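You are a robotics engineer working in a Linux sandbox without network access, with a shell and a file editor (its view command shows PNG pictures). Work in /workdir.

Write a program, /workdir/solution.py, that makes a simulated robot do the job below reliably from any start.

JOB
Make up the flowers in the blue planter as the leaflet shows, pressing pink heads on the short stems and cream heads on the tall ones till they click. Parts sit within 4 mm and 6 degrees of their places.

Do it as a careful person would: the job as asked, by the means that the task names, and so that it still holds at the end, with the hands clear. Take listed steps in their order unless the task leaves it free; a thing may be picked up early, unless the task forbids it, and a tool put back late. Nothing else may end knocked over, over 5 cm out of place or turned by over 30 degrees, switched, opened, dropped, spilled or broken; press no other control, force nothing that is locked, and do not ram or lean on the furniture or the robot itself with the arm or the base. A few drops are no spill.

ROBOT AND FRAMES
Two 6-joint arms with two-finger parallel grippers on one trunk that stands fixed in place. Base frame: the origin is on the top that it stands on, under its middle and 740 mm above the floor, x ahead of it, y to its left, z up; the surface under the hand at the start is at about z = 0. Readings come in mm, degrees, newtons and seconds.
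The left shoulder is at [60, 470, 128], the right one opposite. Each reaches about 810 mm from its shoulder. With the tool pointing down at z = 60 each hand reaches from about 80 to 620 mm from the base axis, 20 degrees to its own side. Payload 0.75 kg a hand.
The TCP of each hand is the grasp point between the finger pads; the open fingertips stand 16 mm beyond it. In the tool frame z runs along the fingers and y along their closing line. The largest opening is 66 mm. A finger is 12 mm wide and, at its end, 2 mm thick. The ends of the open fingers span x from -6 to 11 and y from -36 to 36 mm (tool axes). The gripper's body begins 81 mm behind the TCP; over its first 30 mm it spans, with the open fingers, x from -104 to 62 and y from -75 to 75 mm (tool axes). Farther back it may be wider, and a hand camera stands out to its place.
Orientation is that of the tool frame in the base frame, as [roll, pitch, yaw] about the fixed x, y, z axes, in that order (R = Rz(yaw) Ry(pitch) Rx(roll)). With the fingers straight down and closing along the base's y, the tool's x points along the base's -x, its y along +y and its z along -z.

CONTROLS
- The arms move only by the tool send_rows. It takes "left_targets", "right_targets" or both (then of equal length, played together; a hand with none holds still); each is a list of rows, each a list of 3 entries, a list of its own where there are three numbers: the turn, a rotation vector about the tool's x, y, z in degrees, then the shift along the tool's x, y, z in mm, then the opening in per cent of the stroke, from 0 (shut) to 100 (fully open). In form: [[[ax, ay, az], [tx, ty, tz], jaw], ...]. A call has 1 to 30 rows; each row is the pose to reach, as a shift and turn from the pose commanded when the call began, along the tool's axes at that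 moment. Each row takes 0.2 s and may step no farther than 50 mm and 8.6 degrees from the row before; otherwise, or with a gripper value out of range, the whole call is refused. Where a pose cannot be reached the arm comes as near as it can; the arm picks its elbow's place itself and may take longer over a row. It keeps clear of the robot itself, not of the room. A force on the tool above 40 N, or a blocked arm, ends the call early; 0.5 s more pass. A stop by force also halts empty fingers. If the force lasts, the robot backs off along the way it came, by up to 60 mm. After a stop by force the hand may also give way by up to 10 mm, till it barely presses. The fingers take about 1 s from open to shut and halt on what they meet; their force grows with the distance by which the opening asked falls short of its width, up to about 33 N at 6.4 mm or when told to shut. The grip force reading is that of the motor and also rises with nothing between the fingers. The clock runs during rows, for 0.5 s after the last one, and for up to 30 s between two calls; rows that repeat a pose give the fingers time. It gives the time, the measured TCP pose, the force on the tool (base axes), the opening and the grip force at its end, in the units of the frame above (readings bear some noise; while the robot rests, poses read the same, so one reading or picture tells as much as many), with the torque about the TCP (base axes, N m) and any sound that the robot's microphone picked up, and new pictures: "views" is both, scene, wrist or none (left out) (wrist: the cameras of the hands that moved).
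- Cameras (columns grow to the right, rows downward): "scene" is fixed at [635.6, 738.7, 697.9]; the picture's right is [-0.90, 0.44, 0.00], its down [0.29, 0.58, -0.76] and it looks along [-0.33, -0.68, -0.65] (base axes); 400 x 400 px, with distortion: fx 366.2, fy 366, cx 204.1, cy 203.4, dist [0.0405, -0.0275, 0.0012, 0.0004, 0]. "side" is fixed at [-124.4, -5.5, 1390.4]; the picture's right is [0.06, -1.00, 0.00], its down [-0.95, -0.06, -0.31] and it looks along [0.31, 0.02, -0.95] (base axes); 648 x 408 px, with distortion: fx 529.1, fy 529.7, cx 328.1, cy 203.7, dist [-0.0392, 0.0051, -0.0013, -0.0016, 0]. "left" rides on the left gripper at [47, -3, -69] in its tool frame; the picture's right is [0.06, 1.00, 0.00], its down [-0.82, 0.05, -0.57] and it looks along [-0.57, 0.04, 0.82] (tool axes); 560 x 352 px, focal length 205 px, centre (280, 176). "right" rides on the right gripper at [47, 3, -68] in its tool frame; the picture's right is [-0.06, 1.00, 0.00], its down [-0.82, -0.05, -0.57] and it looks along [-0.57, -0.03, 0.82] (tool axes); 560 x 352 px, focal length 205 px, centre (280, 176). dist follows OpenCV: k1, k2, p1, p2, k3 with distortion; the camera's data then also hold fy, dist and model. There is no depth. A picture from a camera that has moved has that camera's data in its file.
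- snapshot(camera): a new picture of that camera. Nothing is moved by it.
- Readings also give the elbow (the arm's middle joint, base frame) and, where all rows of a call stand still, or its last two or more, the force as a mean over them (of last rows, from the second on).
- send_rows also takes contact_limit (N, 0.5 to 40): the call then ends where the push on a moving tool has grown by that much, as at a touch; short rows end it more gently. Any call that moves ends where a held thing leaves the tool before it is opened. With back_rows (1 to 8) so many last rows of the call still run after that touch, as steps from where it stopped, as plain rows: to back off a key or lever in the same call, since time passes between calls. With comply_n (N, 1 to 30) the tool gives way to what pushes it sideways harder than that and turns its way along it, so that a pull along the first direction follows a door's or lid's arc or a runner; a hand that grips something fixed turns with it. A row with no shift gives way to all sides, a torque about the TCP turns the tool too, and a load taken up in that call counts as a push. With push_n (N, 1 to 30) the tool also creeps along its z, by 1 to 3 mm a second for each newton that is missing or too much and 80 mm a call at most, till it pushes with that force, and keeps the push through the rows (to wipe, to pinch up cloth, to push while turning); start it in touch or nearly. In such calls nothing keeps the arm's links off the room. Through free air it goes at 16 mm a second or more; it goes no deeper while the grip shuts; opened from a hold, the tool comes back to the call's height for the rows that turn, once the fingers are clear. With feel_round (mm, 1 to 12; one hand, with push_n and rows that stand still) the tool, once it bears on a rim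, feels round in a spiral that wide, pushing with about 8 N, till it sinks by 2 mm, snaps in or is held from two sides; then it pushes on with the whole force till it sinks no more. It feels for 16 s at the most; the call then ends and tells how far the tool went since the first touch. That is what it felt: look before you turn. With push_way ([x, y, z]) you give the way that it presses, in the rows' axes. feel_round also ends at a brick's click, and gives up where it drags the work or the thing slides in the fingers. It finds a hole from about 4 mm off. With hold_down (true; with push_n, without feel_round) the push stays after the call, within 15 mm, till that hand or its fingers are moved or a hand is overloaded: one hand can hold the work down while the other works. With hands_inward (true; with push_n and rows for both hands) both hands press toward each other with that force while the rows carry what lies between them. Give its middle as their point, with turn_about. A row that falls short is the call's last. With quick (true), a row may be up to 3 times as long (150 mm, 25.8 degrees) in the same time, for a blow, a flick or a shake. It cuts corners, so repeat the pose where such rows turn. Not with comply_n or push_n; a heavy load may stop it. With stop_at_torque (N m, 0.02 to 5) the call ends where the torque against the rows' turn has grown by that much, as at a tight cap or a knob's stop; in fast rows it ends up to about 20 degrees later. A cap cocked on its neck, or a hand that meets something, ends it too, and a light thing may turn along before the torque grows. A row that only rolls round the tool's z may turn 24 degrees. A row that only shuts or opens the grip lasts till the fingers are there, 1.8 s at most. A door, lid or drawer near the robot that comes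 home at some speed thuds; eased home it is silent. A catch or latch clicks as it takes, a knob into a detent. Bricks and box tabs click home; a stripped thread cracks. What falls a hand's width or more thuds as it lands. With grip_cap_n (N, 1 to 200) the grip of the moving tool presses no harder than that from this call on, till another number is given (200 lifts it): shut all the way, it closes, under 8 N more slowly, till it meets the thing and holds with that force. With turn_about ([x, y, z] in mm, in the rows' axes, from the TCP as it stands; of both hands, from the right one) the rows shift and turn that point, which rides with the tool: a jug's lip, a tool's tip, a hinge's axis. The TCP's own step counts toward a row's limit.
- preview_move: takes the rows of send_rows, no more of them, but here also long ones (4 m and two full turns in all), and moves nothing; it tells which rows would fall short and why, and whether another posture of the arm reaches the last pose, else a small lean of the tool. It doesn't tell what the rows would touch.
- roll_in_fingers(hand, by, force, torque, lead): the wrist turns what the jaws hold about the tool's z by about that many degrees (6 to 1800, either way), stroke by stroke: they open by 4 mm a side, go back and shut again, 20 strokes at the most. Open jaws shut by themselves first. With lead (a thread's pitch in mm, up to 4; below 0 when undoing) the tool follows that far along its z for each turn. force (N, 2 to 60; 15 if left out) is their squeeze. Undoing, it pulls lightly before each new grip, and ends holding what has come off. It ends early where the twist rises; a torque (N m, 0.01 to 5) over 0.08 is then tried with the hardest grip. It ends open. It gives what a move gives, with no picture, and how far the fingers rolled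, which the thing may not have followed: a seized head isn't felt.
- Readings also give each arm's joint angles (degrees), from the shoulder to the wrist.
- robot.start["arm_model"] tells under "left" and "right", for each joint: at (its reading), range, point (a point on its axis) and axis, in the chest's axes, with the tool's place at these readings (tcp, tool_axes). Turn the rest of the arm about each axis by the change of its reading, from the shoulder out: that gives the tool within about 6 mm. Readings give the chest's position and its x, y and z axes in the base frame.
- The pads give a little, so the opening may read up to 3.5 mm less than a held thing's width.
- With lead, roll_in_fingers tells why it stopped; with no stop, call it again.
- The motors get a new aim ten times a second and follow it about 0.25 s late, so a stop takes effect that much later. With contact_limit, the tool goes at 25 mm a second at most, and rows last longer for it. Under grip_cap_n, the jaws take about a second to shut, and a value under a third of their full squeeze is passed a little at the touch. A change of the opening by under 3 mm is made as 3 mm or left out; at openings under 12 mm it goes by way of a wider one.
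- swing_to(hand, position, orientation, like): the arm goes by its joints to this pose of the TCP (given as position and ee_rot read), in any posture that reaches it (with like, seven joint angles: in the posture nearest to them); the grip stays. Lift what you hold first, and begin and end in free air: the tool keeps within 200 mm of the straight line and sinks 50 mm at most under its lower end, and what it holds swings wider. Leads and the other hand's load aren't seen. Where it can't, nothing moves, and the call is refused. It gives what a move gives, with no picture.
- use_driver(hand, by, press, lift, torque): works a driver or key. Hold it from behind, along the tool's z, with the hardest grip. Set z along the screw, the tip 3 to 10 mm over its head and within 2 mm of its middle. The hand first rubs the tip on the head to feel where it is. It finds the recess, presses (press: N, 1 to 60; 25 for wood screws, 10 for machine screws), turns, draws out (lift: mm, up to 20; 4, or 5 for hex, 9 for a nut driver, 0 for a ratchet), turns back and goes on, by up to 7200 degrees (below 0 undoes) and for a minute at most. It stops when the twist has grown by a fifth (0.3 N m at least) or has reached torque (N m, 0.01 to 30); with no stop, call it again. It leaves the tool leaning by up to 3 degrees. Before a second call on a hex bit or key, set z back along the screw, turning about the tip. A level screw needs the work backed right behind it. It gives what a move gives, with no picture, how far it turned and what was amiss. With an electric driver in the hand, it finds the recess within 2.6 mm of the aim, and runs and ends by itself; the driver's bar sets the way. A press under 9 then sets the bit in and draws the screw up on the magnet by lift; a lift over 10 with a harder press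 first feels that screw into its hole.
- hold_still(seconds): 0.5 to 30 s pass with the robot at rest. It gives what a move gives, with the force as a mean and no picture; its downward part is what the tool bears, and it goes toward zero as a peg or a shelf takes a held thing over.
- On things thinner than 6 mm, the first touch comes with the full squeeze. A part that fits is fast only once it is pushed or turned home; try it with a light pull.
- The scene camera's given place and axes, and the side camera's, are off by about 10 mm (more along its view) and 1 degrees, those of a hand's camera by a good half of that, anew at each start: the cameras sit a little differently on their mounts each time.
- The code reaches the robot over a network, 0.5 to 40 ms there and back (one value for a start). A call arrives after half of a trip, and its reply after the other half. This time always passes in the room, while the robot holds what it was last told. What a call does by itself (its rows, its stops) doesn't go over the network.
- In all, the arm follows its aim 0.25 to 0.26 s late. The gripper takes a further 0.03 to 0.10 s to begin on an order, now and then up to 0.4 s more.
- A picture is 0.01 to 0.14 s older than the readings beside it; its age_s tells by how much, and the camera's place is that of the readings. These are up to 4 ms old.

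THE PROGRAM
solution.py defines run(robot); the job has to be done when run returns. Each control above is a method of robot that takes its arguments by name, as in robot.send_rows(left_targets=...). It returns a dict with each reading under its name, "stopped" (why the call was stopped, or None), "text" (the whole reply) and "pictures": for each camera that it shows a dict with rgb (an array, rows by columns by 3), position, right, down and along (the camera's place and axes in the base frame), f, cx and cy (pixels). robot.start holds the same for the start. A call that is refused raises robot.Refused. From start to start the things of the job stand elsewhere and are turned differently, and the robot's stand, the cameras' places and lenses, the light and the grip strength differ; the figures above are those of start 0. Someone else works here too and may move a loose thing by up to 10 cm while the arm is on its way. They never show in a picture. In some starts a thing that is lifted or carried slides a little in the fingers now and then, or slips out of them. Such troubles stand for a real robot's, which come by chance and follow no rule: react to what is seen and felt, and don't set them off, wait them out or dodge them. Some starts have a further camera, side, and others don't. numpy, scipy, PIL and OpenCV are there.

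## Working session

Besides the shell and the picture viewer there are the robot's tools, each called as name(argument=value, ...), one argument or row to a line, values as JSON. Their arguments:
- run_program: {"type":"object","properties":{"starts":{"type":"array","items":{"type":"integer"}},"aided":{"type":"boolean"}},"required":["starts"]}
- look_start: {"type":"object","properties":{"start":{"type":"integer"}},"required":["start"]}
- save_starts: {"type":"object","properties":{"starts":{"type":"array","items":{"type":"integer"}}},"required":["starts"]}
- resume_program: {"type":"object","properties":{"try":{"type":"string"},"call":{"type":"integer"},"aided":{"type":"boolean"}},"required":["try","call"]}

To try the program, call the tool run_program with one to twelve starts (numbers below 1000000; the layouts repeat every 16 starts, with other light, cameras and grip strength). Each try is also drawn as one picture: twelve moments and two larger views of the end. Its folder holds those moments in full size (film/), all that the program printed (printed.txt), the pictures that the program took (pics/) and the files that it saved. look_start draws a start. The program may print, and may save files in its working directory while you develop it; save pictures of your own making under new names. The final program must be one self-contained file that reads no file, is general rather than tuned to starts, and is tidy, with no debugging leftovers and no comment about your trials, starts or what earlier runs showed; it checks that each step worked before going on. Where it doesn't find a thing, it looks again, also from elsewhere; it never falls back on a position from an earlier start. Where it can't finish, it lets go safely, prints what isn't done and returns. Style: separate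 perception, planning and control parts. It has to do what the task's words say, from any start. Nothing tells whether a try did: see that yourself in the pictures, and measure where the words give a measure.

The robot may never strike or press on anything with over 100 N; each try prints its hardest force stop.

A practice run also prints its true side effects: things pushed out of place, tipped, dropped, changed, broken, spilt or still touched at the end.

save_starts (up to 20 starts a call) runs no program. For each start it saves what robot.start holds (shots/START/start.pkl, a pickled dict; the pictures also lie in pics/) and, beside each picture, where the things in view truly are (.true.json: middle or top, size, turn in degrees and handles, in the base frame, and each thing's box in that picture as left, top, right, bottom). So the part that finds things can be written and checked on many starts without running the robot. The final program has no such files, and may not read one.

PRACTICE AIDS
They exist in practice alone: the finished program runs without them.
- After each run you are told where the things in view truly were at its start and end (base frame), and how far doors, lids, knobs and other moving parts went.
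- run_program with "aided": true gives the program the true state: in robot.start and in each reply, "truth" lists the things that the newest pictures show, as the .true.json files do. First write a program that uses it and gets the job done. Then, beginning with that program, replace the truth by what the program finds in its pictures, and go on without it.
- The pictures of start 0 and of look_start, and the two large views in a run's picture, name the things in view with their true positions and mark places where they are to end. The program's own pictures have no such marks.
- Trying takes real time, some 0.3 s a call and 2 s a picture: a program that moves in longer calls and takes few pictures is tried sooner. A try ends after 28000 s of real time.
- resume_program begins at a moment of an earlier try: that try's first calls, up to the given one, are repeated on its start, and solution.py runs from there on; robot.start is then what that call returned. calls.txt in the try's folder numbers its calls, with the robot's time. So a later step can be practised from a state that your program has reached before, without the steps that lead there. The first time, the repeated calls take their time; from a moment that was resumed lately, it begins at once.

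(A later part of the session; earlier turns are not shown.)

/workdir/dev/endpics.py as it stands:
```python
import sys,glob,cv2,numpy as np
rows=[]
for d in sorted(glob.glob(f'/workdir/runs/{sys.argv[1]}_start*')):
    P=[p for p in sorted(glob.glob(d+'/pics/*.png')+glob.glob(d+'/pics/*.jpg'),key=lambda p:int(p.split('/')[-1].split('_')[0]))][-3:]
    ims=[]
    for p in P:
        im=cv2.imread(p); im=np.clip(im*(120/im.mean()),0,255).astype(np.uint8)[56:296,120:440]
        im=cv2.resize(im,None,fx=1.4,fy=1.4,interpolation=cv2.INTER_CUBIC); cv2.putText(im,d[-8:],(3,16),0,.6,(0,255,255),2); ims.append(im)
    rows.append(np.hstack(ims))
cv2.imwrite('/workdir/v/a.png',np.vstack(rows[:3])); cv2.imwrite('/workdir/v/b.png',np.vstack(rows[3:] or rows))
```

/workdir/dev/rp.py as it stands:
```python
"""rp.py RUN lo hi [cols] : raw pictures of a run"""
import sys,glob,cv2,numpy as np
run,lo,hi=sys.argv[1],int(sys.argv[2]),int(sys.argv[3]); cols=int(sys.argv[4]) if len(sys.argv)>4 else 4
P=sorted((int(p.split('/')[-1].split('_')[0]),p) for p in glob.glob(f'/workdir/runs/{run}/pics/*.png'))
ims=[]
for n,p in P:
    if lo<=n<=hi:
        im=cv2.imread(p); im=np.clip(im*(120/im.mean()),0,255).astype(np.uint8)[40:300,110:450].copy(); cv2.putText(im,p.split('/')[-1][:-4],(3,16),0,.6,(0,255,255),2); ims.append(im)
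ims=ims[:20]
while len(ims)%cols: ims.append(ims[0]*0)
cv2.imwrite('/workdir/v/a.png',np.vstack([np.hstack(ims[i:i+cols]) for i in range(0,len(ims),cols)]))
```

```bash
cd /workdir && cat src/g_plan.py | sed -n 1,330p
```

```text
from f_room import *
# ======================================================================================
# Planning
# ======================================================================================

PARK, ALOFT = np.array([[15, -30, 100, 0, 90, 0], [15, -30, 65, 0, 80, 0]]) * DEG
GOOD_COST, WORST_COST = 9.0, 40.0
# Finger openings on the way to a part (usual, and where room is tight), and what shut fingers read round it.
OPENING = {'block': (66, 66), 'sprig': (32, 22), 'stem': (30, 20), 'head': (64, 52)}
EMPTY_WIDTH = 0.6
HELD_WIDTH = {'block': (53, 62), 'sprig': (EMPTY_WIDTH, 9), 'stem': (EMPTY_WIDTH, 9), 'head': (35, 46)}
# The stations of a motion, as (back along the fingers, up) from the pose in which the part is gripped.
PICK_WAY = ((70, 0), (30, 0), (0, 0), (0, 25), (0, 60))
PLACE_WAY = ((0, 70), (0, 35), (0, 0), (20, 0), (50, 0))
HANDOVER_WAY = ((60, 0), (0, 0))
AT_PART = 2


def is_held_width(kind, opening):
    least, most = HELD_WIDTH[family(kind)]
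    return least <= opening < most


def mirrored(hand, q):
    """A posture of the left arm, as the same posture of either arm."""
    return q * (SIDE[hand] ** np.array([1, 0, 0, 1, 0, 1]))


def squeeze(gap, least, wanted):
    """A cost that is nothing at the wanted gap, 2 at the least one, and rises steeply below that."""
    share = np.maximum(wanted - gap, 0) / np.subtract(wanted, least)
    return 2 * share ** 2 + 60 * np.maximum(share - 1, 0)


def posture_cost(q):
    """Postures near a joint's end, with a straight wrist or with a long reach are hard to steer."""
    to_limit = np.minimum(q - JOINT_LOW, JOINT_HIGH - q).min(-1)
    reach = np.sin(q[..., 1] + 0.2) + np.sin(q[..., 1] + q[..., 2])
    return squeeze(to_limit, 2 * DEG, 14 * DEG) + squeeze(np.abs(q[..., 4]), 10 * DEG, 30 * DEG) + (reach / 1.8) ** 4


def travel_cost(a, b):
    return norm((a - b) * [1, 1, 1, 0.6, 0.6, 0.4])


class Grip:
    """A way to hold a part: the tool's pose in the part's frame, and what speaks against holding and fitting so."""

    def __init__(self, kind, tool, hold_cost=0.0):
        tilt = np.arccos(np.clip(-tool[2, 2], -1, 1)) / DEG
        self.tool, self.hold_cost = tool, hold_cost
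        self.fit_cost = {'block': (tilt / 25) ** 2, 'head': (tilt / 40) ** 3}.get(family(kind), (tilt / 85) ** 2)


def fouls_part(kind, tool):
    """Whether a hand that grips a part would touch it with its palm, or a sprig's leaves with its fingers."""
    solids = Thing(kind, inverse(tool)).solids()
    fingers = finger_balls(STEM_RADIUS * 2)
    return ((clearance(solids, PALM[:, :3], 70) - PALM[:, 3]).min() < 12
            or kind == 'sprig' and (clearance(solids[1:], fingers[:, :3], 30) - fingers[:, 3]).min() < 0)


@functools.cache
def grips_for(kind, fine=False):
    """Grips by their height on the part, the fingers' angle to it, and how far beyond the TCP it lies."""
    heights, tilts, depths = {'block': ([44], (0, 30), [12]), 'head': ([BOWL_HEIGHT], (0, 180), [4, 10]),
                              'sprig': ([52, 46, 38, 30, 22, 14] if fine else [46, 16], (25, 165), [4, 10]),
                              'stem': ([LENGTH[kind] - 22, 62], (20, 160), [4, 12])}[family(kind)]
    grips = []
    for height, tilt, depth, roll in itertools.product(heights, range(tilts[0], tilts[1] + 1, 10 if fine else 15),
                                                       depths, (0, np.pi)):
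        axes = tool_axes(0, tilt * DEG, roll)
        grips.append(Grip(kind, pose(height * UP - axes @ [PAD_MIDDLE, 0, depth], axes), 1.5 * (depth > depths[0])))
    return [grip for grip in grips if not fouls_part(kind, grip.tool)]


def spins_for(kind, step=15):
    """The turns about its own axis that leave a part as it was."""
    return pose(rotation=axis_turn(2, np.arange(0, 360, 180 if kind == 'block' else step) * DEG))


def resting_frames(kind):
    """The ways in which a part may be left on the table."""
    ways = np.arange(8) * 45 * DEG
    if family(kind) == 'head':
        return np.eye(4)[None]
    if kind == 'block':
        return pose(rotation=axis_turn(2, ways / 2))
    lift = 24 if kind == 'sprig' else 6
    return np.array([upright_frame(lift * UP - way * LENGTH[kind] / 2, way) for way in heading(ways)])


def stations(tools, way):
    back, up = np.transpose(way)
    return pose(tools[..., None, :3, 3] - back[:, None] * tools[..., None, :3, 2] + up[:, None] * UP,
                tools[..., None, :3, :3])


class Motion:
    """An arm's postures at the stations of a way, with the grip that they are for."""

    def __init__(self, hand, grip, opening, postures, cost):
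        self.hand, self.grip, self.opening, self.postures, self.cost = hand, grip, opening, postures, cost


def cheapest(options):
    return min(options, key=lambda option: option.cost, default=None)


class Space:
    """The room as one arm has to mind it."""

    def __init__(self, model, room, solids, shunned):
        self.model, self.room, self.solids, self.shunned = model, room, solids, shunned
        self.body = room.TRUNK[:3] + [Solid(pose(shoulder(model.hand) * [1, 1, 0] + 70 * UP), [0, 0, 70], 88)]

    def gaps(self, q, opening, load=NO_LOAD):
        """The centres of the arm's balls, and their gaps to what is solid and to the clutter."""
        centres, radii = self.model.balls(q, opening, load)
        hard, soft = np.minimum(centres[..., 2], 90), clearance([self.room.clutter], centres, 90)
        for part, horizon in ((np.s_[:FINGER_BALLS], 50), (np.s_[FINGER_BALLS:HAND_BALLS], 85),
                              (np.s_[HAND_BALLS:ARM_BALLS], 90), (np.s_[ARM_BALLS:], 60)):
            hard[..., part] = np.minimum(hard[..., part], clearance(self.solids, centres[..., part, :], horizon))
        upper_arm = centres[..., ARM_BALLS - len(UPPER_ARM):ARM_BALLS:2, :]
        to_own_arm = norm(centres[..., FINGER_BALLS:HAND_BALLS, None, :] - upper_arm[..., None, :, :]).min(-1) - 60
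        hard[..., FINGER_BALLS:HAND_BALLS] = np.minimum(hard[..., FINGER_BALLS:HAND_BALLS], to_own_arm)
        hard -= radii
        # The robot keeps its hand off its body by its own readings; that limit needs little margin.
        as_read = carry(forward(self.model.hand, q), np.vstack([finger_balls(opening), PALM])[:, :3])
        to_body = clearance(self.body, as_read, 80) - radii[:HAND_BALLS] - 13
        hard[..., :HAND_BALLS] = np.minimum(hard[..., :HAND_BALLS], 2.5 * to_body)
        return centres, hard, soft - radii

    def costs(self, tools, opening, now=None, keep_off=0.0, haste=0.4):
        """Postures and costs for runs of tool poses (..., station, 4, 4), each with the better bend of the wrist."""
        q = np.stack([self.model.joints(tools, flip) for flip in (False, True)], -3)
        cost = posture_cost(q).max(-1) + 99 * (np.abs(np.diff(q, axis=-2)).max((-1, -2), initial=0) > 40 * DEG)
        if now is not None:
            cost += travel_cost(q[..., 0, :], now) * haste
        for bad in self.shunned:
            alike = (np.abs((tools * bad)[..., :3, 1:3].sum(-2)) > np.cos(20 * DEG)).all(-1)
            cost += 3 * (alike & (norm(tools[..., :3, 3] - bad[:3, 3]) < 30)).any(-1)[..., None]
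        cost = np.nan_to_num(cost + [0, 0.3], nan=np.inf)
        q = np.where((cost[..., 1] < cost[..., 0])[..., None, None], q[..., 1, :, :], q[..., 0, :, :])
        cost = np.where(np.isnan(q).any((-1, -2)), np.inf, cost.min(-1))
        fingertips = carry(tools, [[PAD_MIDDLE, y * opening / 2, 14] for y in (-1, 1)])
        palm_ends = carry(tools, [[0, -60, -90], [0, 60, -90], [-92, 3, -120], [50, 0, -84]])
        cost[(fingertips[..., 2].min((-1, -2)) < -3) | (palm_ends[..., 2].min((-1, -2)) < 8)] = np.inf
        open_runs = np.argwhere(cost < WORST_COST)
        for batch in np.array_split(open_runs, len(open_runs) // 200 + 1):
            at = tuple(batch.T)
            _, hard, soft = self.gaps(q[at], opening)
            hard, soft = (np.minimum.reduceat(gap.min(-2), [0, FINGER_BALLS], -1) - keep_off for gap in (hard, soft))
            # The clutter may be no more than a shadow, so it never rules a grip out.
            most = np.maximum([4, 12] - soft * [0, 0.25], 0) + 9 * keep_off
            cost[at] += (squeeze(hard, [0.5, 4], [9, 32]) + np.minimum(squeeze(soft, [-6, 4], [6, 32]), most)).sum(-1)
        return q, cost

    def motions(self, frames, grips, way, opening, now=None, haste=0.4, shut=None, frame_costs=0.0):
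        """For each grip, the best motion with the part in one of the frames; the fingers may have to shut so far."""
        tools = frames @ np.array([grip.tool for grip in grips])[:, None]
        q, cost = self.costs(stations(tools, way), opening, now, 0.0, haste)
        cost += frame_costs
        if shut is not None:
            swept, at = np.vstack([finger_balls(shut), finger_balls((shut + opening) / 2)]), cost < WORST_COST
            gaps = clearance(self.solids, carry(tools[at], swept[:, :3]), 30) - swept[:, 3]
            cost[at] += squeeze(gaps.min(1), 0, 5)
        return [Motion(self.model.hand, grips[g], opening, q[g, k], cost[g, k]) for g, k in enumerate(cost.argmin(1))]

    def waypoints(self, start, goal, chance):
        """Postures that may help to get from start to goal: raised ones, the parked one, and blends."""
        points = [start, goal]
        for q in (start, goal):
            lifted = stations(self.model.tool(q), [(0, 35), (0, 80), (0, 150), (40, 20), (60, 80)])
            points += [near for near in self.model.joints(lifted, q[4] < 0) if np.abs(near - q).max() < 1.2]
            points += [q + angle * DEG * np.array([0, -1, 0.4, 0, 0.6 * np.cos(q[3]), 0]) for angle in (10, 22, 40)]
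            points += [np.r_[q[0], high[1:kept], q[kept:]] for high in (PARK, ALOFT) for kept in (3, 5)]
        points = np.array(points)
        a, b = points[chance.integers(len(points), size=(2, 90))]
        blends = a + chance.random((90, 1)) * (b - a) + chance.normal(size=(90, 6)) * np.linspace(0, 0.4, 90)[:, None]
        points = np.vstack([points, blends])
        return points[np.all((points > JOINT_LOW) & (points < JOINT_HIGH), 1) | (np.arange(len(points)) < 2)]

    def route(self, start, goal, chance, opening, load=NO_LOAD, upright=None, through=None):
        """The corners of a free way, chosen among the postures in through if these are given; None if none is found.

        Upright is a direction in the tool frame that has to keep pointing up.
        """
        ends = self.gaps(np.array([start, goal]), opening, load)

        def free(q, margin):
            centres, hard, soft = self.gaps(q, opening, load)
            gain = margin / 120 * norm(centres[:, None] - ends[0]) - 1.5
            good = np.all([(gap >= np.minimum(margin, (at_ends + gain).min(1))).all(1)
                           for gap, at_ends in ((hard, ends[1]), (soft, ends[2]))], 0)
            return good if upright is None else good & ((self.model.tool(q)[:, :3, :3] @ upright)[:, 2] > 0.93)

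        for margin, wish_for_height in ((30, 0), (30, 3), (18, 0), (18, 3), (8, 1)):
            points = np.array([start, goal, *through]) if through else self.waypoints(start, goal, chance)
            points = points[free(points, margin) | (np.arange(len(points)) < 2)]
            low = wish_for_height * np.maximum(1 - self.model.tool(points)[:, 2, 3] / 600, 0)
            lengths, checked = travel_cost(points[:, None], points) * (1 + low + low[:, None]) + 0.2, set()
            while len(checked) < max(150, len(through or ()) ** 2):
                far, onward = dijkstra(lengths, indices=1, return_predecessors=True)
                if np.isinf(far[0]):
                    break
                way = [0]
                while way[-1] != 1:
                    way.append(onward[way[-1]])
                legs = [leg for leg in zip(way, way[1:]) if leg not in checked]
                if not legs:
                    return list(points[way[1:]])
                for a, b in legs:
                    checked.add((a, b))
                    count = 3 + int(travel_cost(points[a], points[b]) / (1.7 * DEG))
                    if not free(np.linspace(points[a], points[b], count), margin).all():
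                        lengths[a, b] = lengths[b, a] = 0
                        break
        return None


class Goal:
    """Where a part is to be let go: frames, each with a cost; fitted tells that it goes into or onto another."""

    def __init__(self, frames, fitted, costs=0.0):
        self.frames, self.fitted, self.costs = frames, fitted, costs


class Transfer:
    """How a part gets from where it is to a goal: a pick, perhaps a handover (give, take), and a placing."""

    def __init__(self, goal, pick, place, handover=None):
        self.goal, self.pick, self.place, self.handover = goal, pick, place, handover
        self.cost = pick.cost + place.cost + (sum(motion.cost for motion in handover) / 2 + 4 if handover else 0)


class Sight:
    """Points to be looked at, from one of some ranges and slopes (degrees), the first ones preferred.

    A new view should cross those from the used eyes, differ from the useless ones, and not have the backdrop
    (solids) behind the points. The things in skip hide nothing.
    """

    def __init__(self, points, ranges, slopes, skip=(), backdrop=()):
        self.points, self.ranges, self.slopes, self.skip, self.backdrop = points, ranges, slopes, skip, backdrop
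        self.used, self.useless = [], []


def hand_gap_cost(kind, first, seconds):
    """How near two hands come that hold a part with these tool poses."""
    balls = np.vstack([finger_balls(OPENING[family(kind)][0]), finger_balls(HELD_WIDTH[family(kind)][0])] + [PALM])
    fingers, costs = 2 * FINGER_BALLS, []
    for second in seconds:
        gaps = cdist(carry(first, balls[:, :3]), carry(second, balls[:, :3])) - balls[:, 3] - balls[:, 3:]
        costs.append(squeeze(gaps[:fingers, :fingers].min(), 3, 12) + squeeze(gaps[fingers:, fingers:].min(), 15, 55)
                     + squeeze(min(gaps[fingers:, :fingers].min(), gaps[:fingers, fingers:].min()), 8, 30))
    return np.array(costs)


class Planner:
    """Chooses hands, grips and postures."""

    def __init__(self, models, room):
        self.models, self.room, self.shunned = models, room, []

    def shun(self, *motions):
        """Makes later plans keep away from tool poses in which something has gone wrong."""
        for motion in motions:
            self.shunned.append((motion.hand, self.models[motion.hand].tool(motion.postures[:AT_PART + 1][-1])))

    def space(self, hand, skip=(), other_arm=None):
        """other_arm gives the other arm's solids; left out, that arm is parked."""
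        if other_arm is None:
            other_arm = self.models[OTHER[hand]].solids(mirrored(OTHER[hand], PARK), 40)
        return Space(self.models[hand], self.room, self.room.solids(skip) + other_arm,
                     [tool for its_hand, tool in self.shunned if its_hand == hand])

    @staticmethod
    def spun(thing, step):
        """The frames in which a loose thing may be taken to lie."""
        frame = thing.frame if thing.kind == 'block' else upright_frame(thing.at(0), thing.axis)
        return frame @ spins_for(thing.kind, step)

    def picks(self, hand, thing, fine):
        kind = family(thing.kind)
        motions = self.space(hand, [thing]).motions(self.spun(thing, 7.5 if fine else 15), grips_for(thing.kind, fine),
                                                    PICK_WAY, OPENING[kind][fine], shut=HELD_WIDTH[kind][0])
        for motion in motions:
            motion.cost += motion.grip.hold_cost + fine
        return motions

    def adjusted_pick(self, thing, pick):
        """The pick that is most like an earlier one, for the thing as it is now seen to lie."""
        space = self.space(pick.hand, [thing])
        space.shunned = []
        return space.motions(self.spun(thing, 2), [pick.grip], PICK_WAY, pick.opening, pick.postures[0], 8,
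                             HELD_WIDTH[family(thing.kind)][0])[0]

    def all_picks(self, thing):
        """Both hands' ways to pick a thing up; they are sought more finely where none is good."""
        picks = []
        for fine in (False, True):
            if not any(pick.cost < GOOD_COST / 2 for pick in picks):
                picks += [pick for hand in SIDE for pick in self.picks(hand, thing, fine)]
        return [pick for pick in picks if pick.cost < WORST_COST]

    def pick_cost(self, thing, gone=(), added=()):
        """What the best pick of a thing costs, with some things taken out of the room and others added."""
        present = self.room.things
        self.room.things = [other for other in present if other not in gone] + list(added)
        try:
            return min((pick.cost for pick in self.all_picks(thing)), default=WORST_COST)
        finally:
            self.room.things = present

    def places(self, hand, thing, goal, grips):
        motions = self.space(hand, [thing]).motions(goal.frames, grips, PLACE_WAY, OPENING[family(thing.kind)][1],
                                                    frame_costs=goal.costs)
        for motion in motions:
            motion.cost += motion.grip.fit_cost * goal.fitted
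        return motions

    def handover(self, thing, goal, picks, places):
        """The best transfer by one of these picks, a handover in the air, and one of these placings."""
        kind, skip, spins, pairs = thing.kind, [thing], spins_for(thing.kind, 30), []
        for pick, place in itertools.product(picks, places):
            costs = hand_gap_cost(kind, pick.grip.tool, spins @ place.grip.tool) + place.grip.hold_cost
            pairs += [(pick.cost + place.cost + costs[k], costs[k], pick, place, spins[k]) for k in costs.argsort()[:2]]
        chance = np.random.default_rng(0)
        middles = chance.uniform([200, -260, 150], [430, 260, 340], (700, 3))
```

run_program(
  starts=[90018,90019,90020,90021,90022,90023],
)

```text
start 90018: the program ran to its end; ended at 1716 s after 1139 calls; force stops 0; side effects: none; picture: runs/052_start90018/film.png
truly, at the start (base frame, mm): blue stoneware planter middle [167.0, 45.0, 22.0], turned -87.0 degrees; drilled oak block middle [353.0, 16.0, 25.0], turned -100.0 degrees; leaf sprig middle [214.0, -149.0, 26.0], turned -129.0 degrees; leaf sprig middle [480.0, -115.0, 26.0], turned 37.0 degrees; leaf sprig middle [471.0, -235.0, 26.0], turned -176.0 degrees; leaf sprig middle [98.0, -268.0, 26.0], turned 133.0 degrees; short flower stem middle [355.0, -204.0, 73.0], turned -90.0 degrees; short flower stem middle [355.0, -270.0, 73.0], turned -90.0 degrees; short flower stem middle [355.0, -336.0, 73.0], turned -90.0 degrees; tall flower stem middle [413.0, -173.0, 97.0], turned -90.0 degrees; tall flower stem middle [413.0, -239.0, 97.0], turned -90.0 degrees; tall flower stem middle [413.0, -305.0, 97.0], turned -90.0 degrees; tall flower stem middle [413.0, -371.0, 97.0], turned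 -90.0 degrees; pink flower head middle [427.0, 197.0, 30.0], turned -161.0 degrees; pink flower head middle [174.0, 237.0, 20.0], turned 160.0 degrees; pink flower head middle [544.0, 297.0, 20.0], turned -82.0 degrees
truly, at the end (base frame, mm): blue stoneware planter middle [166.0, 48.0, 22.0], turned -87.0 degrees; drilled oak block middle [165.0, 49.0, 33.0], turned -87.0 degrees; leaf sprig middle [148.0, 83.0, 69.0], turned -67.0 degrees; leaf sprig middle [152.0, 14.0, 69.0], turned 105.0 degrees; leaf sprig middle [155.0, -56.0, 69.0], turned 174.0 degrees; leaf sprig middle [144.0, 153.0, 69.0], turned -128.0 degrees; short flower stem middle [153.0, -22.0, 75.0], turned -44.0 degrees; short flower stem middle [150.0, 48.0, 75.0], turned -47.0 degrees; short flower stem middle [146.0, 118.0, 75.0], turned -30.0 degrees; tall flower stem middle [186.0, -56.0, 99.0], turned -54.0 degrees; tall flower stem middle [184.0, 16.0, 99.0], turned -42.0 degrees; tall flower stem middle [180.0, 85.0, 99.0], turned -26.0 degrees; tall flower stem middle [176.0, 155.0, 99.0], turned 5.0 degrees; pink flower head middle [150.0, 48.0, 153.0], turned -156.0 degrees; pink flower head middle [146.0, 118.0, 153.0], turned 149.0 degrees; pink flower head middle [154.0, -22.0, 153.0], turned -80.0 degrees
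short stem: the short stem did not go into its hole
pink head: the pink head missed its stem
cream head: the cream head missed its stem
The arrangement is made up.

start 90019: the program ran to its end; ended at 2130 s after 1264 calls; force stops 0; side effects: none; picture: runs/052_start90019/film.png
truly, at the start (base frame, mm): blue stoneware planter middle [231.0, 8.0, 22.0], turned -109.0 degrees; drilled oak block middle [466.0, 39.0, 25.0], turned 94.0 degrees; leaf sprig middle [280.0, -4.0, 34.0], turned 12.0 degrees; leaf sprig middle [164.0, -257.0, 26.0], turned -6.0 degrees; leaf sprig middle [573.0, -271.0, 26.0], turned 136.0 degrees; leaf sprig middle [317.0, -316.0, 33.0], turned -27.0 degrees; short flower stem middle [405.0, -204.0, 73.0], turned -90.0 degrees; short flower stem middle [405.0, -270.0, 73.0], turned -90.0 degrees; short flower stem middle [405.0, -336.0, 73.0], turned -90.0 degrees; tall flower stem middle [463.0, -174.0, 97.0], turned -90.0 degrees; tall flower stem middle [463.0, -240.0, 97.0], turned -90.0 degrees; tall flower stem middle [463.0, -306.0, 97.0], turned -90.0 degrees; tall flower stem middle [463.0, -371.0, 97.0], turned -90.0 degrees; pink flower head middle [438.0, 340.0, 30.0], turned -115.0 degrees; pink flower head middle [188.0, 243.0, 20.0], turned 20.0 degrees; pink flower head middle [614.0, 286.0, 20.0], turned -155.0 degrees
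truly, at the end (base frame, mm): blue stoneware planter middle [229.0, 10.0, 22.0], turned -110.0 degrees; drilled oak block middle [230.0, 11.0, 33.0], turned 70.0 degrees; leaf sprig middle [233.0, -28.0, 69.0], turned 99.0 degrees; leaf sprig middle [209.0, -93.0, 69.0], turned 174.0 degrees; leaf sprig middle [281.0, 103.0, 69.0], turned 165.0 degrees; leaf sprig middle [258.0, 38.0, 69.0], turned 64.0 degrees; short flower stem middle [270.0, 71.0, 75.0], turned -33.0 degrees; short flower stem middle [245.0, 5.0, 75.0], turned -57.0 degrees; short flower stem middle [221.0, -61.0, 75.0], turned -89.0 degrees; tall flower stem middle [252.0, 114.0, 99.0], turned -31.0 degrees; tall flower stem middle [227.0, 49.0, 99.0], turned -67.0 degrees; tall flower stem middle [202.0, -15.0, 99.0], turned -66.0 degrees; tall flower stem middle [178.0, -81.0, 99.0], turned -38.0 degrees; pink flower head middle [245.0, 5.0, 153.0], turned -165.0 degrees; pink flower head middle [221.0, -61.0, 153.0], turned 59.0 degrees; pink flower head middle [270.0, 71.0, 153.0], turned 176.0 degrees
sprig: the sprig has slipped in the fingers
tall stem: the tall stem did not go into its hole
tall stem: the tall stem did not go into its hole
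tall stem: the tall stem did not go into its hole
tall stem: the tall stem did not go into its hole
cream head: the cream head is not where it was
The arrangement is made up.

start 90020: the program ran to its end; ended at 2041 s after 1163 calls; force stops 0; side effects: none; picture: runs/052_start90020/film.png
truly, at the start (base frame, mm): blue stoneware planter middle [285.0, 270.0, 22.0], turned -90.0 degrees; drilled oak block middle [506.0, 255.0, 25.0], turned -99.0 degrees; leaf sprig middle [385.0, 179.0, 26.0], turned 56.0 degrees; leaf sprig middle [558.0, -7.0, 26.0], turned -91.0 degrees; leaf sprig middle [567.0, -106.0, 26.0], turned -25.0 degrees; leaf sprig middle [168.0, -145.0, 26.0], turned -164.0 degrees; short flower stem middle [405.0, 46.0, 73.0], turned -90.0 degrees; short flower stem middle [405.0, -20.0, 73.0], turned -90.0 degrees; short flower stem middle [405.0, -86.0, 73.0], turned -90.0 degrees; tall flower stem middle [463.0, 76.0, 97.0], turned -90.0 degrees; tall flower stem middle [463.0, 10.0, 97.0], turned -90.0 degrees; tall flower stem middle [463.0, -56.0, 97.0], turned -90.0 degrees; tall flower stem middle [463.0, -121.0, 97.0], turned -90.0 degrees; pink flower head middle [474.0, 531.0, 30.0], turned -10.0 degrees; pink flower head middle [405.0, 511.0, 30.0], turned -59.0 degrees; pink flower head middle [539.0, 604.0, 20.0], turned 24.0 degrees
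truly, at the end (base frame, mm): blue stoneware planter middle [285.0, 270.0, 22.0], turned -90.0 degrees; drilled oak block middle [284.0, 271.0, 33.0], turned -90.0 degrees; leaf sprig middle [269.0, 306.0, 69.0], turned 121.0 degrees; leaf sprig middle [268.0, 166.0, 69.0], turned 86.0 degrees; leaf sprig middle [269.0, 236.0, 69.0], turned 169.0 degrees; leaf sprig middle [269.0, 376.0, 69.0], turned -47.0 degrees; short flower stem middle [269.0, 341.0, 75.0], turned -75.0 degrees; short flower stem middle [269.0, 271.0, 75.0], turned -75.0 degrees; short flower stem middle [269.0, 201.0, 75.0], turned -75.0 degrees; tall flower stem middle [301.0, 376.0, 99.0], turned -48.0 degrees; tall flower stem middle [300.0, 306.0, 99.0], turned -79.0 degrees; tall flower stem middle [300.0, 237.0, 99.0], turned -45.0 degrees; tall flower stem middle [300.0, 167.0, 99.0], turned -43.0 degrees; pink flower head middle [269.0, 341.0, 154.0], turned -25.0 degrees; pink flower head middle [269.0, 271.0, 153.0], turned -166.0 degrees; pink flower head middle [269.0, 201.0, 153.0], turned 9.0 degrees
sprig: the sprig is not to be seen in the fingers
sprig: the sprig is not to be seen in the fingers
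sprig: the fingers did not shut on the sprig
pink head: the pink head missed its stem
cream head: the fingers did not get round the cream head
The arrangement is made up.

start 90021: the program ran to its end; ended at 2060 s after 1249 calls; force stops 2, the hardest at 41 N; side effects: none; picture: runs/052_start90021/film.png
truly, at the start (base frame, mm): blue stoneware planter middle [185.0, 256.0, 22.0], turned 7.0 degrees; drilled oak block middle [462.0, 142.0, 25.0], turned 117.0 degrees; leaf sprig middle [275.0, 102.0, 26.0], turned 119.0 degrees; leaf sprig middle [598.0, -139.0, 26.0], turned -63.0 degrees; leaf sprig middle [168.0, -146.0, 26.0], turned 46.0 degrees; leaf sprig middle [320.0, -168.0, 55.0], turned -63.0 degrees; short flower stem middle [405.0, -54.0, 73.0], turned -90.0 degrees; short flower stem middle [405.0, -120.0, 73.0], turned -90.0 degrees; short flower stem middle [405.0, -186.0, 73.0], turned -90.0 degrees; tall flower stem middle [463.0, -24.0, 97.0], turned -90.0 degrees; tall flower stem middle [463.0, -90.0, 97.0], turned -90.0 degrees; tall flower stem middle [463.0, -156.0, 97.0], turned -90.0 degrees; tall flower stem middle [463.0, -221.0, 97.0], turned -90.0 degrees; pink flower head middle [195.0, 391.0, 20.0], turned 174.0 degrees; pink flower head middle [450.0, 416.0, 30.0], turned -82.0 degrees; pink flower head middle [398.0, 618.0, 20.0], turned 7.0 degrees
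truly, at the end (base frame, mm): blue stoneware planter middle [186.0, 256.0, 22.0], turned 7.0 degrees; drilled oak block middle [187.0, 257.0, 33.0], turned -173.0 degrees; leaf sprig middle [290.0, 285.0, 69.0], turned 139.0 degrees; leaf sprig middle [150.0, 268.0, 69.0], turned 173.0 degrees; leaf sprig middle [220.0, 276.0, 69.0], turned -155.0 degrees; leaf sprig middle [81.0, 259.0, 69.0], turned -88.0 degrees; short flower stem middle [255.0, 281.0, 75.0], turned -91.0 degrees; short flower stem middle [186.0, 273.0, 75.0], turned -128.0 degrees; short flower stem middle [116.0, 263.0, 75.0], turned -68.0 degrees; tall flower stem middle [292.0, 253.0, 99.0], turned -97.0 degrees; tall flower stem middle [224.0, 245.0, 99.0], turned -101.0 degrees; tall flower stem middle [85.0, 229.0, 99.0], turned 22.0 degrees; tall flower stem middle [153.0, 237.0, 99.0], turned 12.0 degrees; pink flower head middle [116.0, 263.0, 153.0], turned -58.0 degrees; pink flower head middle [186.0, 273.0, 153.0], turned -132.0 degrees; pink flower head middle [255.0, 281.0, 153.0], turned -62.0 degrees
pink head: the pink head lies otherwise than it seemed
pink head: the fingers did not get round the pink head
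pink head: the pink head missed its stem
pink head: the fingers did not get round the pink head
cream head: the left arm was held up on a straight move
cream head: the left arm was held up on a straight move
cream head: no loose cream head is in sight
The arrangement is made up.

start 90022: the program ran to its end; ended at 1871 s after 1142 calls; force stops 0; side effects: none; picture: runs/052_start90022/film.png
truly, at the start (base frame, mm): blue stoneware planter middle [190.0, 47.0, 22.0], turned 83.0 degrees; drilled oak block middle [312.0, 97.0, 25.0], turned 99.0 degrees; leaf sprig middle [460.0, 79.0, 15.0], turned 83.0 degrees; leaf sprig middle [267.0, -294.0, 15.0], turned 63.0 degrees; leaf sprig middle [463.0, -121.0, 26.0], turned -176.0 degrees; leaf sprig middle [592.0, -241.0, 26.0], turned 20.0 degrees; short flower stem middle [355.0, -104.0, 73.0], turned -90.0 degrees; short flower stem middle [355.0, -170.0, 73.0], turned -90.0 degrees; short flower stem middle [355.0, -236.0, 73.0], turned -90.0 degrees; tall flower stem middle [413.0, -73.0, 97.0], turned -90.0 degrees; tall flower stem middle [413.0, -139.0, 97.0], turned -90.0 degrees; tall flower stem middle [413.0, -205.0, 97.0], turned -90.0 degrees; tall flower stem middle [413.0, -271.0, 97.0], turned -90.0 degrees; pink flower head middle [559.0, 439.0, 20.0], turned -136.0 degrees; pink flower head middle [167.0, 258.0, 20.0], turned -161.0 degrees; pink flower head middle [342.0, 429.0, 30.0], turned 82.0 degrees
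truly, at the end (base frame, mm): blue stoneware planter middle [189.0, 46.0, 22.0], turned 83.0 degrees; drilled oak block middle [190.0, 47.0, 33.0], turned 83.0 degrees; leaf sprig middle [202.0, 10.0, 69.0], turned -53.0 degrees; leaf sprig middle [219.0, 149.0, 69.0], turned -120.0 degrees; leaf sprig middle [210.0, 79.0, 69.0], turned -166.0 degrees; leaf sprig middle [192.0, -59.0, 69.0], turned 142.0 degrees; short flower stem middle [215.0, 114.0, 75.0], turned -64.0 degrees; short flower stem middle [206.0, 45.0, 75.0], turned -38.0 degrees; short flower stem middle [197.0, -25.0, 75.0], turned -36.0 degrees; tall flower stem middle [187.0, 153.0, 99.0], turned -127.0 degrees; tall flower stem middle [178.0, 84.0, 99.0], turned -59.0 degrees; tall flower stem middle [170.0, 16.0, 99.0], turned -50.0 degrees; tall flower stem middle [160.0, -55.0, 99.0], turned -35.0 degrees; pink flower head middle [206.0, 45.0, 153.0], turned 161.0 degrees; pink flower head middle [197.0, -25.0, 153.0], turned 177.0 degrees; pink flower head middle [215.0, 114.0, 153.0], turned 106.0 degrees
pink head: the pink head missed its stem
cream head: the cream head has slipped in the fingers
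cream head: the cream head missed its stem
The arrangement is made up.

start 90023: the program ran to its end; ended at 1741 s after 1096 calls; force stops 0; side effects: none; picture: runs/052_start90023/film.png
truly, at the start (base frame, mm): blue stoneware planter middle [331.0, 88.0, 22.0], turned -84.0 degrees; drilled oak block middle [479.0, 60.0, 25.0], turned -97.0 degrees; leaf sprig middle [149.0, -64.0, 26.0], turned -142.0 degrees; leaf sprig middle [518.0, -167.0, 26.0], turned 19.0 degrees; leaf sprig middle [202.0, -318.0, 26.0], turned -136.0 degrees; leaf sprig middle [260.0, -143.0, 26.0], turned -34.0 degrees; short flower stem middle [405.0, -154.0, 73.0], turned -90.0 degrees; short flower stem middle [405.0, -220.0, 73.0], turned -90.0 degrees; short flower stem middle [405.0, -286.0, 73.0], turned -90.0 degrees; tall flower stem middle [463.0, -123.0, 97.0], turned -90.0 degrees; tall flower stem middle [463.0, -189.0, 97.0], turned -90.0 degrees; tall flower stem middle [463.0, -255.0, 97.0], turned -90.0 degrees; tall flower stem middle [463.0, -321.0, 97.0], turned -90.0 degrees; pink flower head middle [240.0, 361.0, 20.0], turned 81.0 degrees; pink flower head middle [324.0, 351.0, 30.0], turned -162.0 degrees; pink flower head middle [363.0, 520.0, 20.0], turned 164.0 degrees
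truly, at the end (base frame, mm): blue stoneware planter middle [332.0, 85.0, 22.0], turned -85.0 degrees; drilled oak block middle [332.0, 85.0, 33.0], turned -85.0 degrees; leaf sprig middle [306.0, 187.0, 69.0], turned 20.0 degrees; leaf sprig middle [326.0, -22.0, 69.0], turned -171.0 degrees; leaf sprig middle [313.0, 117.0, 69.0], turned 110.0 degrees; leaf sprig middle [319.0, 48.0, 69.0], turned 81.0 degrees; short flower stem middle [322.0, 13.0, 75.0], turned -70.0 degrees; short flower stem middle [315.0, 83.0, 75.0], turned -84.0 degrees; short flower stem middle [310.0, 152.0, 75.0], turned -46.0 degrees; tall flower stem middle [338.0, 190.0, 99.0], turned -100.0 degrees; tall flower stem middle [356.0, -17.0, 99.0], turned -69.0 degrees; tall flower stem middle [351.0, 51.0, 99.0], turned -57.0 degrees; tall flower stem middle [345.0, 121.0, 99.0], turned -101.0 degrees; pink flower head middle [310.0, 152.0, 153.0], turned 29.0 degrees; pink flower head middle [322.0, 13.0, 153.0], turned 165.0 degrees; pink flower head middle [316.0, 83.0, 153.0], turned 70.0 degrees
pink head: the pink head missed its stem
pink head: the pink head missed its stem
cream head: the fingers did not get round the cream head
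The arrangement is made up.
```

```bash
cd /workdir && python dev/endpics.py 052
```

```text
(no output)
```

View /workdir/v/a.png

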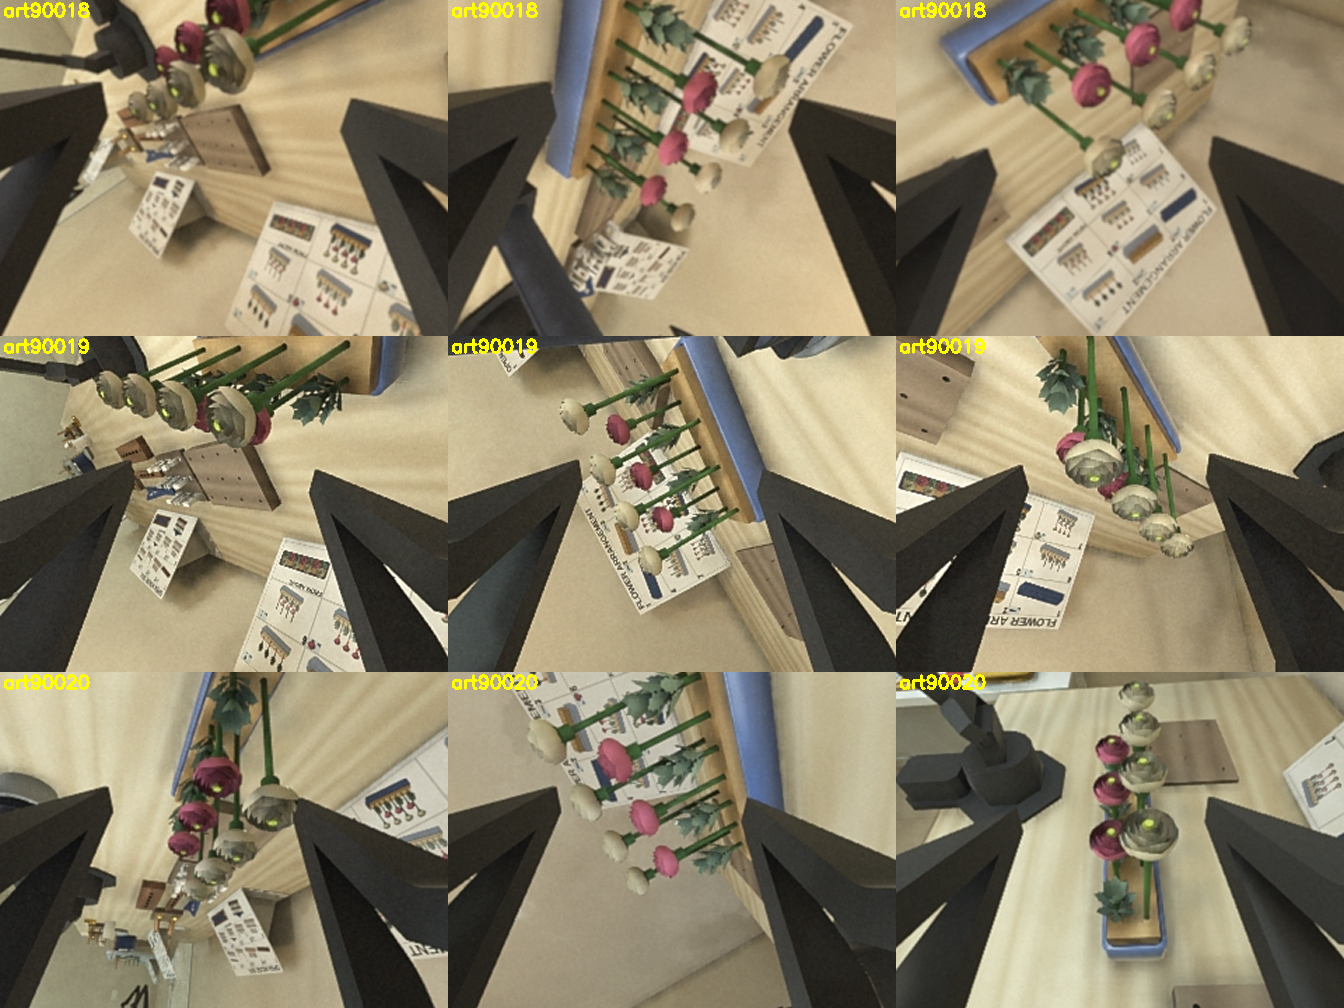

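View /workdir/v/b.png

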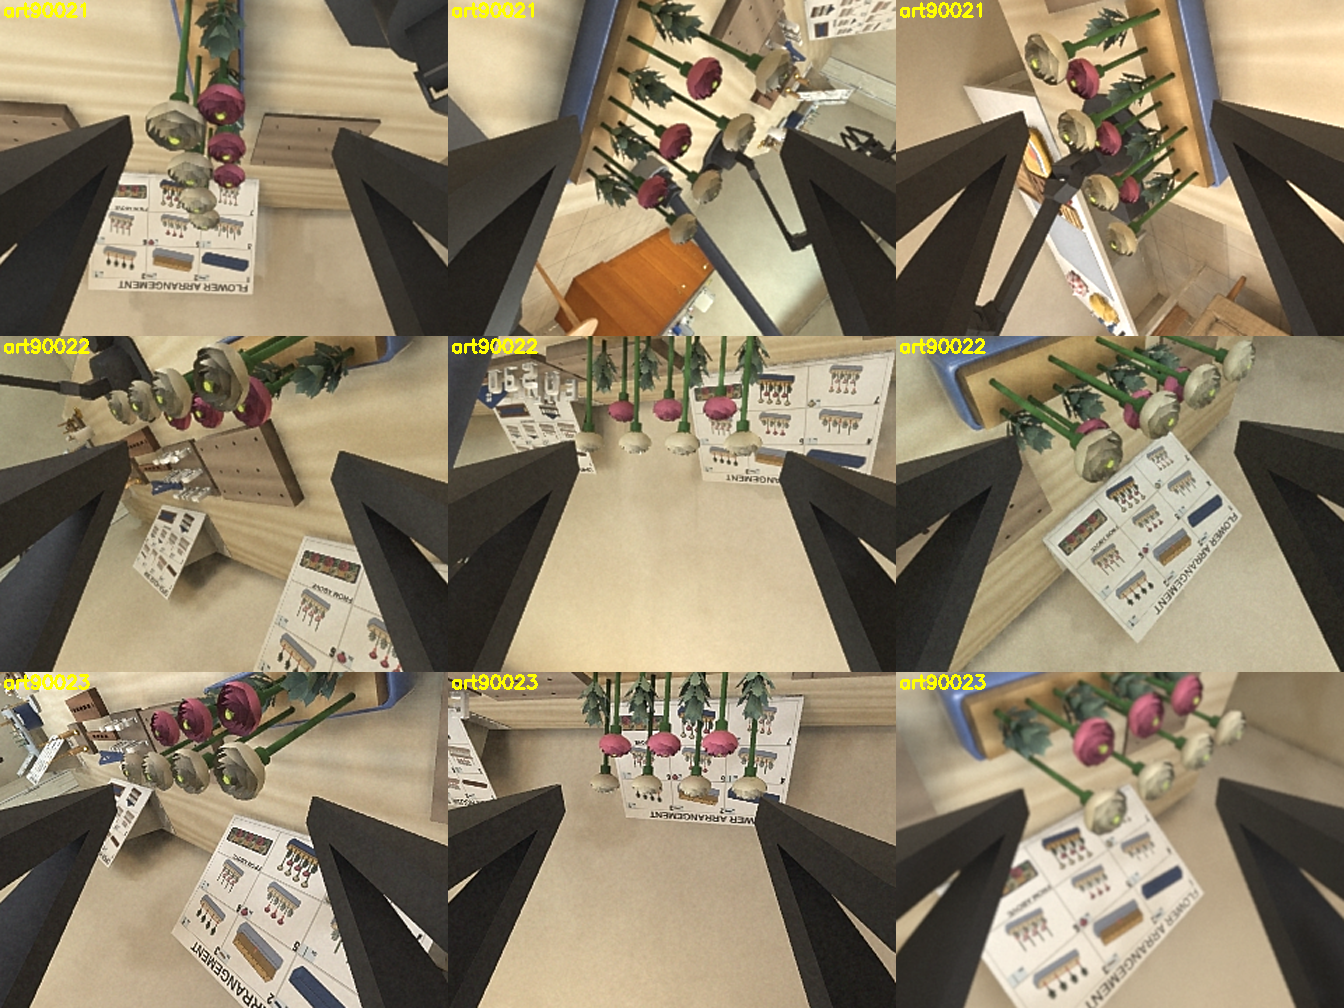

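```bash
cd /workdir && grep "swing_to" runs/052_start90021/calls.txt | tr '\n' ';'; echo; ls runs/052_start90021/pics | grep png | sort -n | awk -F_ '$1>950' | sed 's/.png//; s/_left/L/; s/_right/R/' | tr '\n' ' '; echo; awk '$1>=900' runs/052_start90021/calls.txt | awk '{printf "%s%s ", $1, substr($4,1,2)}' | tr ' ' '\n' | grep -v se | tr '\n' ' '
```

```text
1 0.8 s swing_to;3 3.1 s swing_to;122 263.3 s swing_to;529 901.1 s swing_to;649 1106.1 s swing_to;715 1214.9 s swing_to;749 1243.5 s swing_to;951 1583.9 s swing_to;975 1621.3 s swing_to;1009 1661.5 s swing_to;
951R 962L 966L 969L 999L 1003L 1006L 1013L 1016L 1018L 1027R 1030R 1035R 1041R 1059R 1062L 1065L 1071L 1074L 1076L 1086R 1089R 1091R 1096R 1118R 1121L 1124L 1126L 1137R 1140R 1142R 1147R 1174R 1180L 1182L 1184L 1186L 1188L 1190L 1192L 1194L 1196L 1198L 1200L 1202L 1204L 1206L 1208L 1210L 1212L 1216R 1219R 1221R 1223R 1225R 1227R 1229R 1231R 1233R 1235R 1237R 1239R 1241R 1243R 1245R 1247R 1249R 1252L 1255L 1257L 1265R 1268R 1270R 1276R 1297R 1303L 1306L 1310R 
906sn 910sn 913sn 942sn 946sn 949sn 951sw 956sn 959sn 961sn 970sn 973sn 975sw 977sn 983sn 1001sn 1004sn 1007sn 1009sw 1013sn 1016sn 1018sn 1028sn 1031sn 1033sn 1037sn 1059sn 1062sn 1065sn 1067sn 1078sn 1081sn 1083sn 1088sn 1114sn 1120sn 1122sn 1124sn 1126sn 1128sn 1130sn 1132sn 1134sn 1136sn 1138sn 1140sn 1142sn 1144sn 1146sn 1148sn 1150sn 1152sn 1156sn 1158sn 1160sn 1162sn 1164sn 1166sn 1168sn 1170sn 1172sn 1174sn 1176sn 1178sn 1180sn 1182sn 1184sn 1186sn 1188sn 1191sn 1194sn 1196sn 1204sn 1207sn 1209sn 1215sn 1235sn 1241sn 1244sn 1248sn 
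```

```bash
cd /workdir && sed -n '940,1020p' runs/052_start90021/calls.txt | awk '{printf "%s:%s:%s ", $1,$2,substr($4,1,2)}'; python dev/rp.py 052_start90021 995 1091 5
```

```text
940:1556.1:se 941:1558.0:se 942:1558.1:sn 943:1564.3:se 944:1572.5:se 945:1577.3:se 946:1577.3:sn 947:1579.4:se 948:1581.0:se 949:1581.1:sn 950:1583.1:se 951:1583.9:sw 952:1585.1:se 953:1586.8:se 954:1588.8:se 955:1591.8:se 956:1591.8:sn 957:1593.8:se 958:1595.6:se 959:1595.6:sn 960:1596.9:se 961:1596.9:sn 962:1597.7:se 963:1598.5:se 964:1599.2:se 965:1600.8:se 966:1602.9:se 967:1605.9:se 968:1608.0:se 969:1614.5:se 970:1614.6:sn 971:1616.3:se 972:1617.5:se 973:1617.5:sn 974:1620.5:se 975:1621.3:sw 976:1624.1:se 977:1624.1:sn 978:1625.2:se 979:1625.9:se 980:1626.7:se 981:1627.4:se 982:1628.2:se 983:1628.2:sn 984:1629.1:se 985:1629.8:se 986:1630.6:se 987:1631.3:se 988:1632.1:se 989:1632.8:se 990:1633.6:se 991:1634.3:se 992:1635.3:se 993:1636.2:se 994:1637.2:se 995:1638.1:se 996:1639.1:se 997:1640.0:se 998:1641.0:se 999:1643.2:se 1000:1645.1:se 1001:1645.2:sn 1002:1651.3:se 1003:1655.1:se 1004:1655.2:sn 1005:1657.9:se 1006:1659.7:se 1007:1659.7:sn 1008:1660.8:se 1009:1661.5:sw 1010:1662.7:se 1011:1664.7:se 1012:1667.1:se 1013:1667.1:sn 1014:1669.5:se 1015:1671.2:se 1016:1671.3:sn 1017:1673.5:se 1018:1673.6:sn 1019:1674.3:se 1020:1675.1:se 
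```

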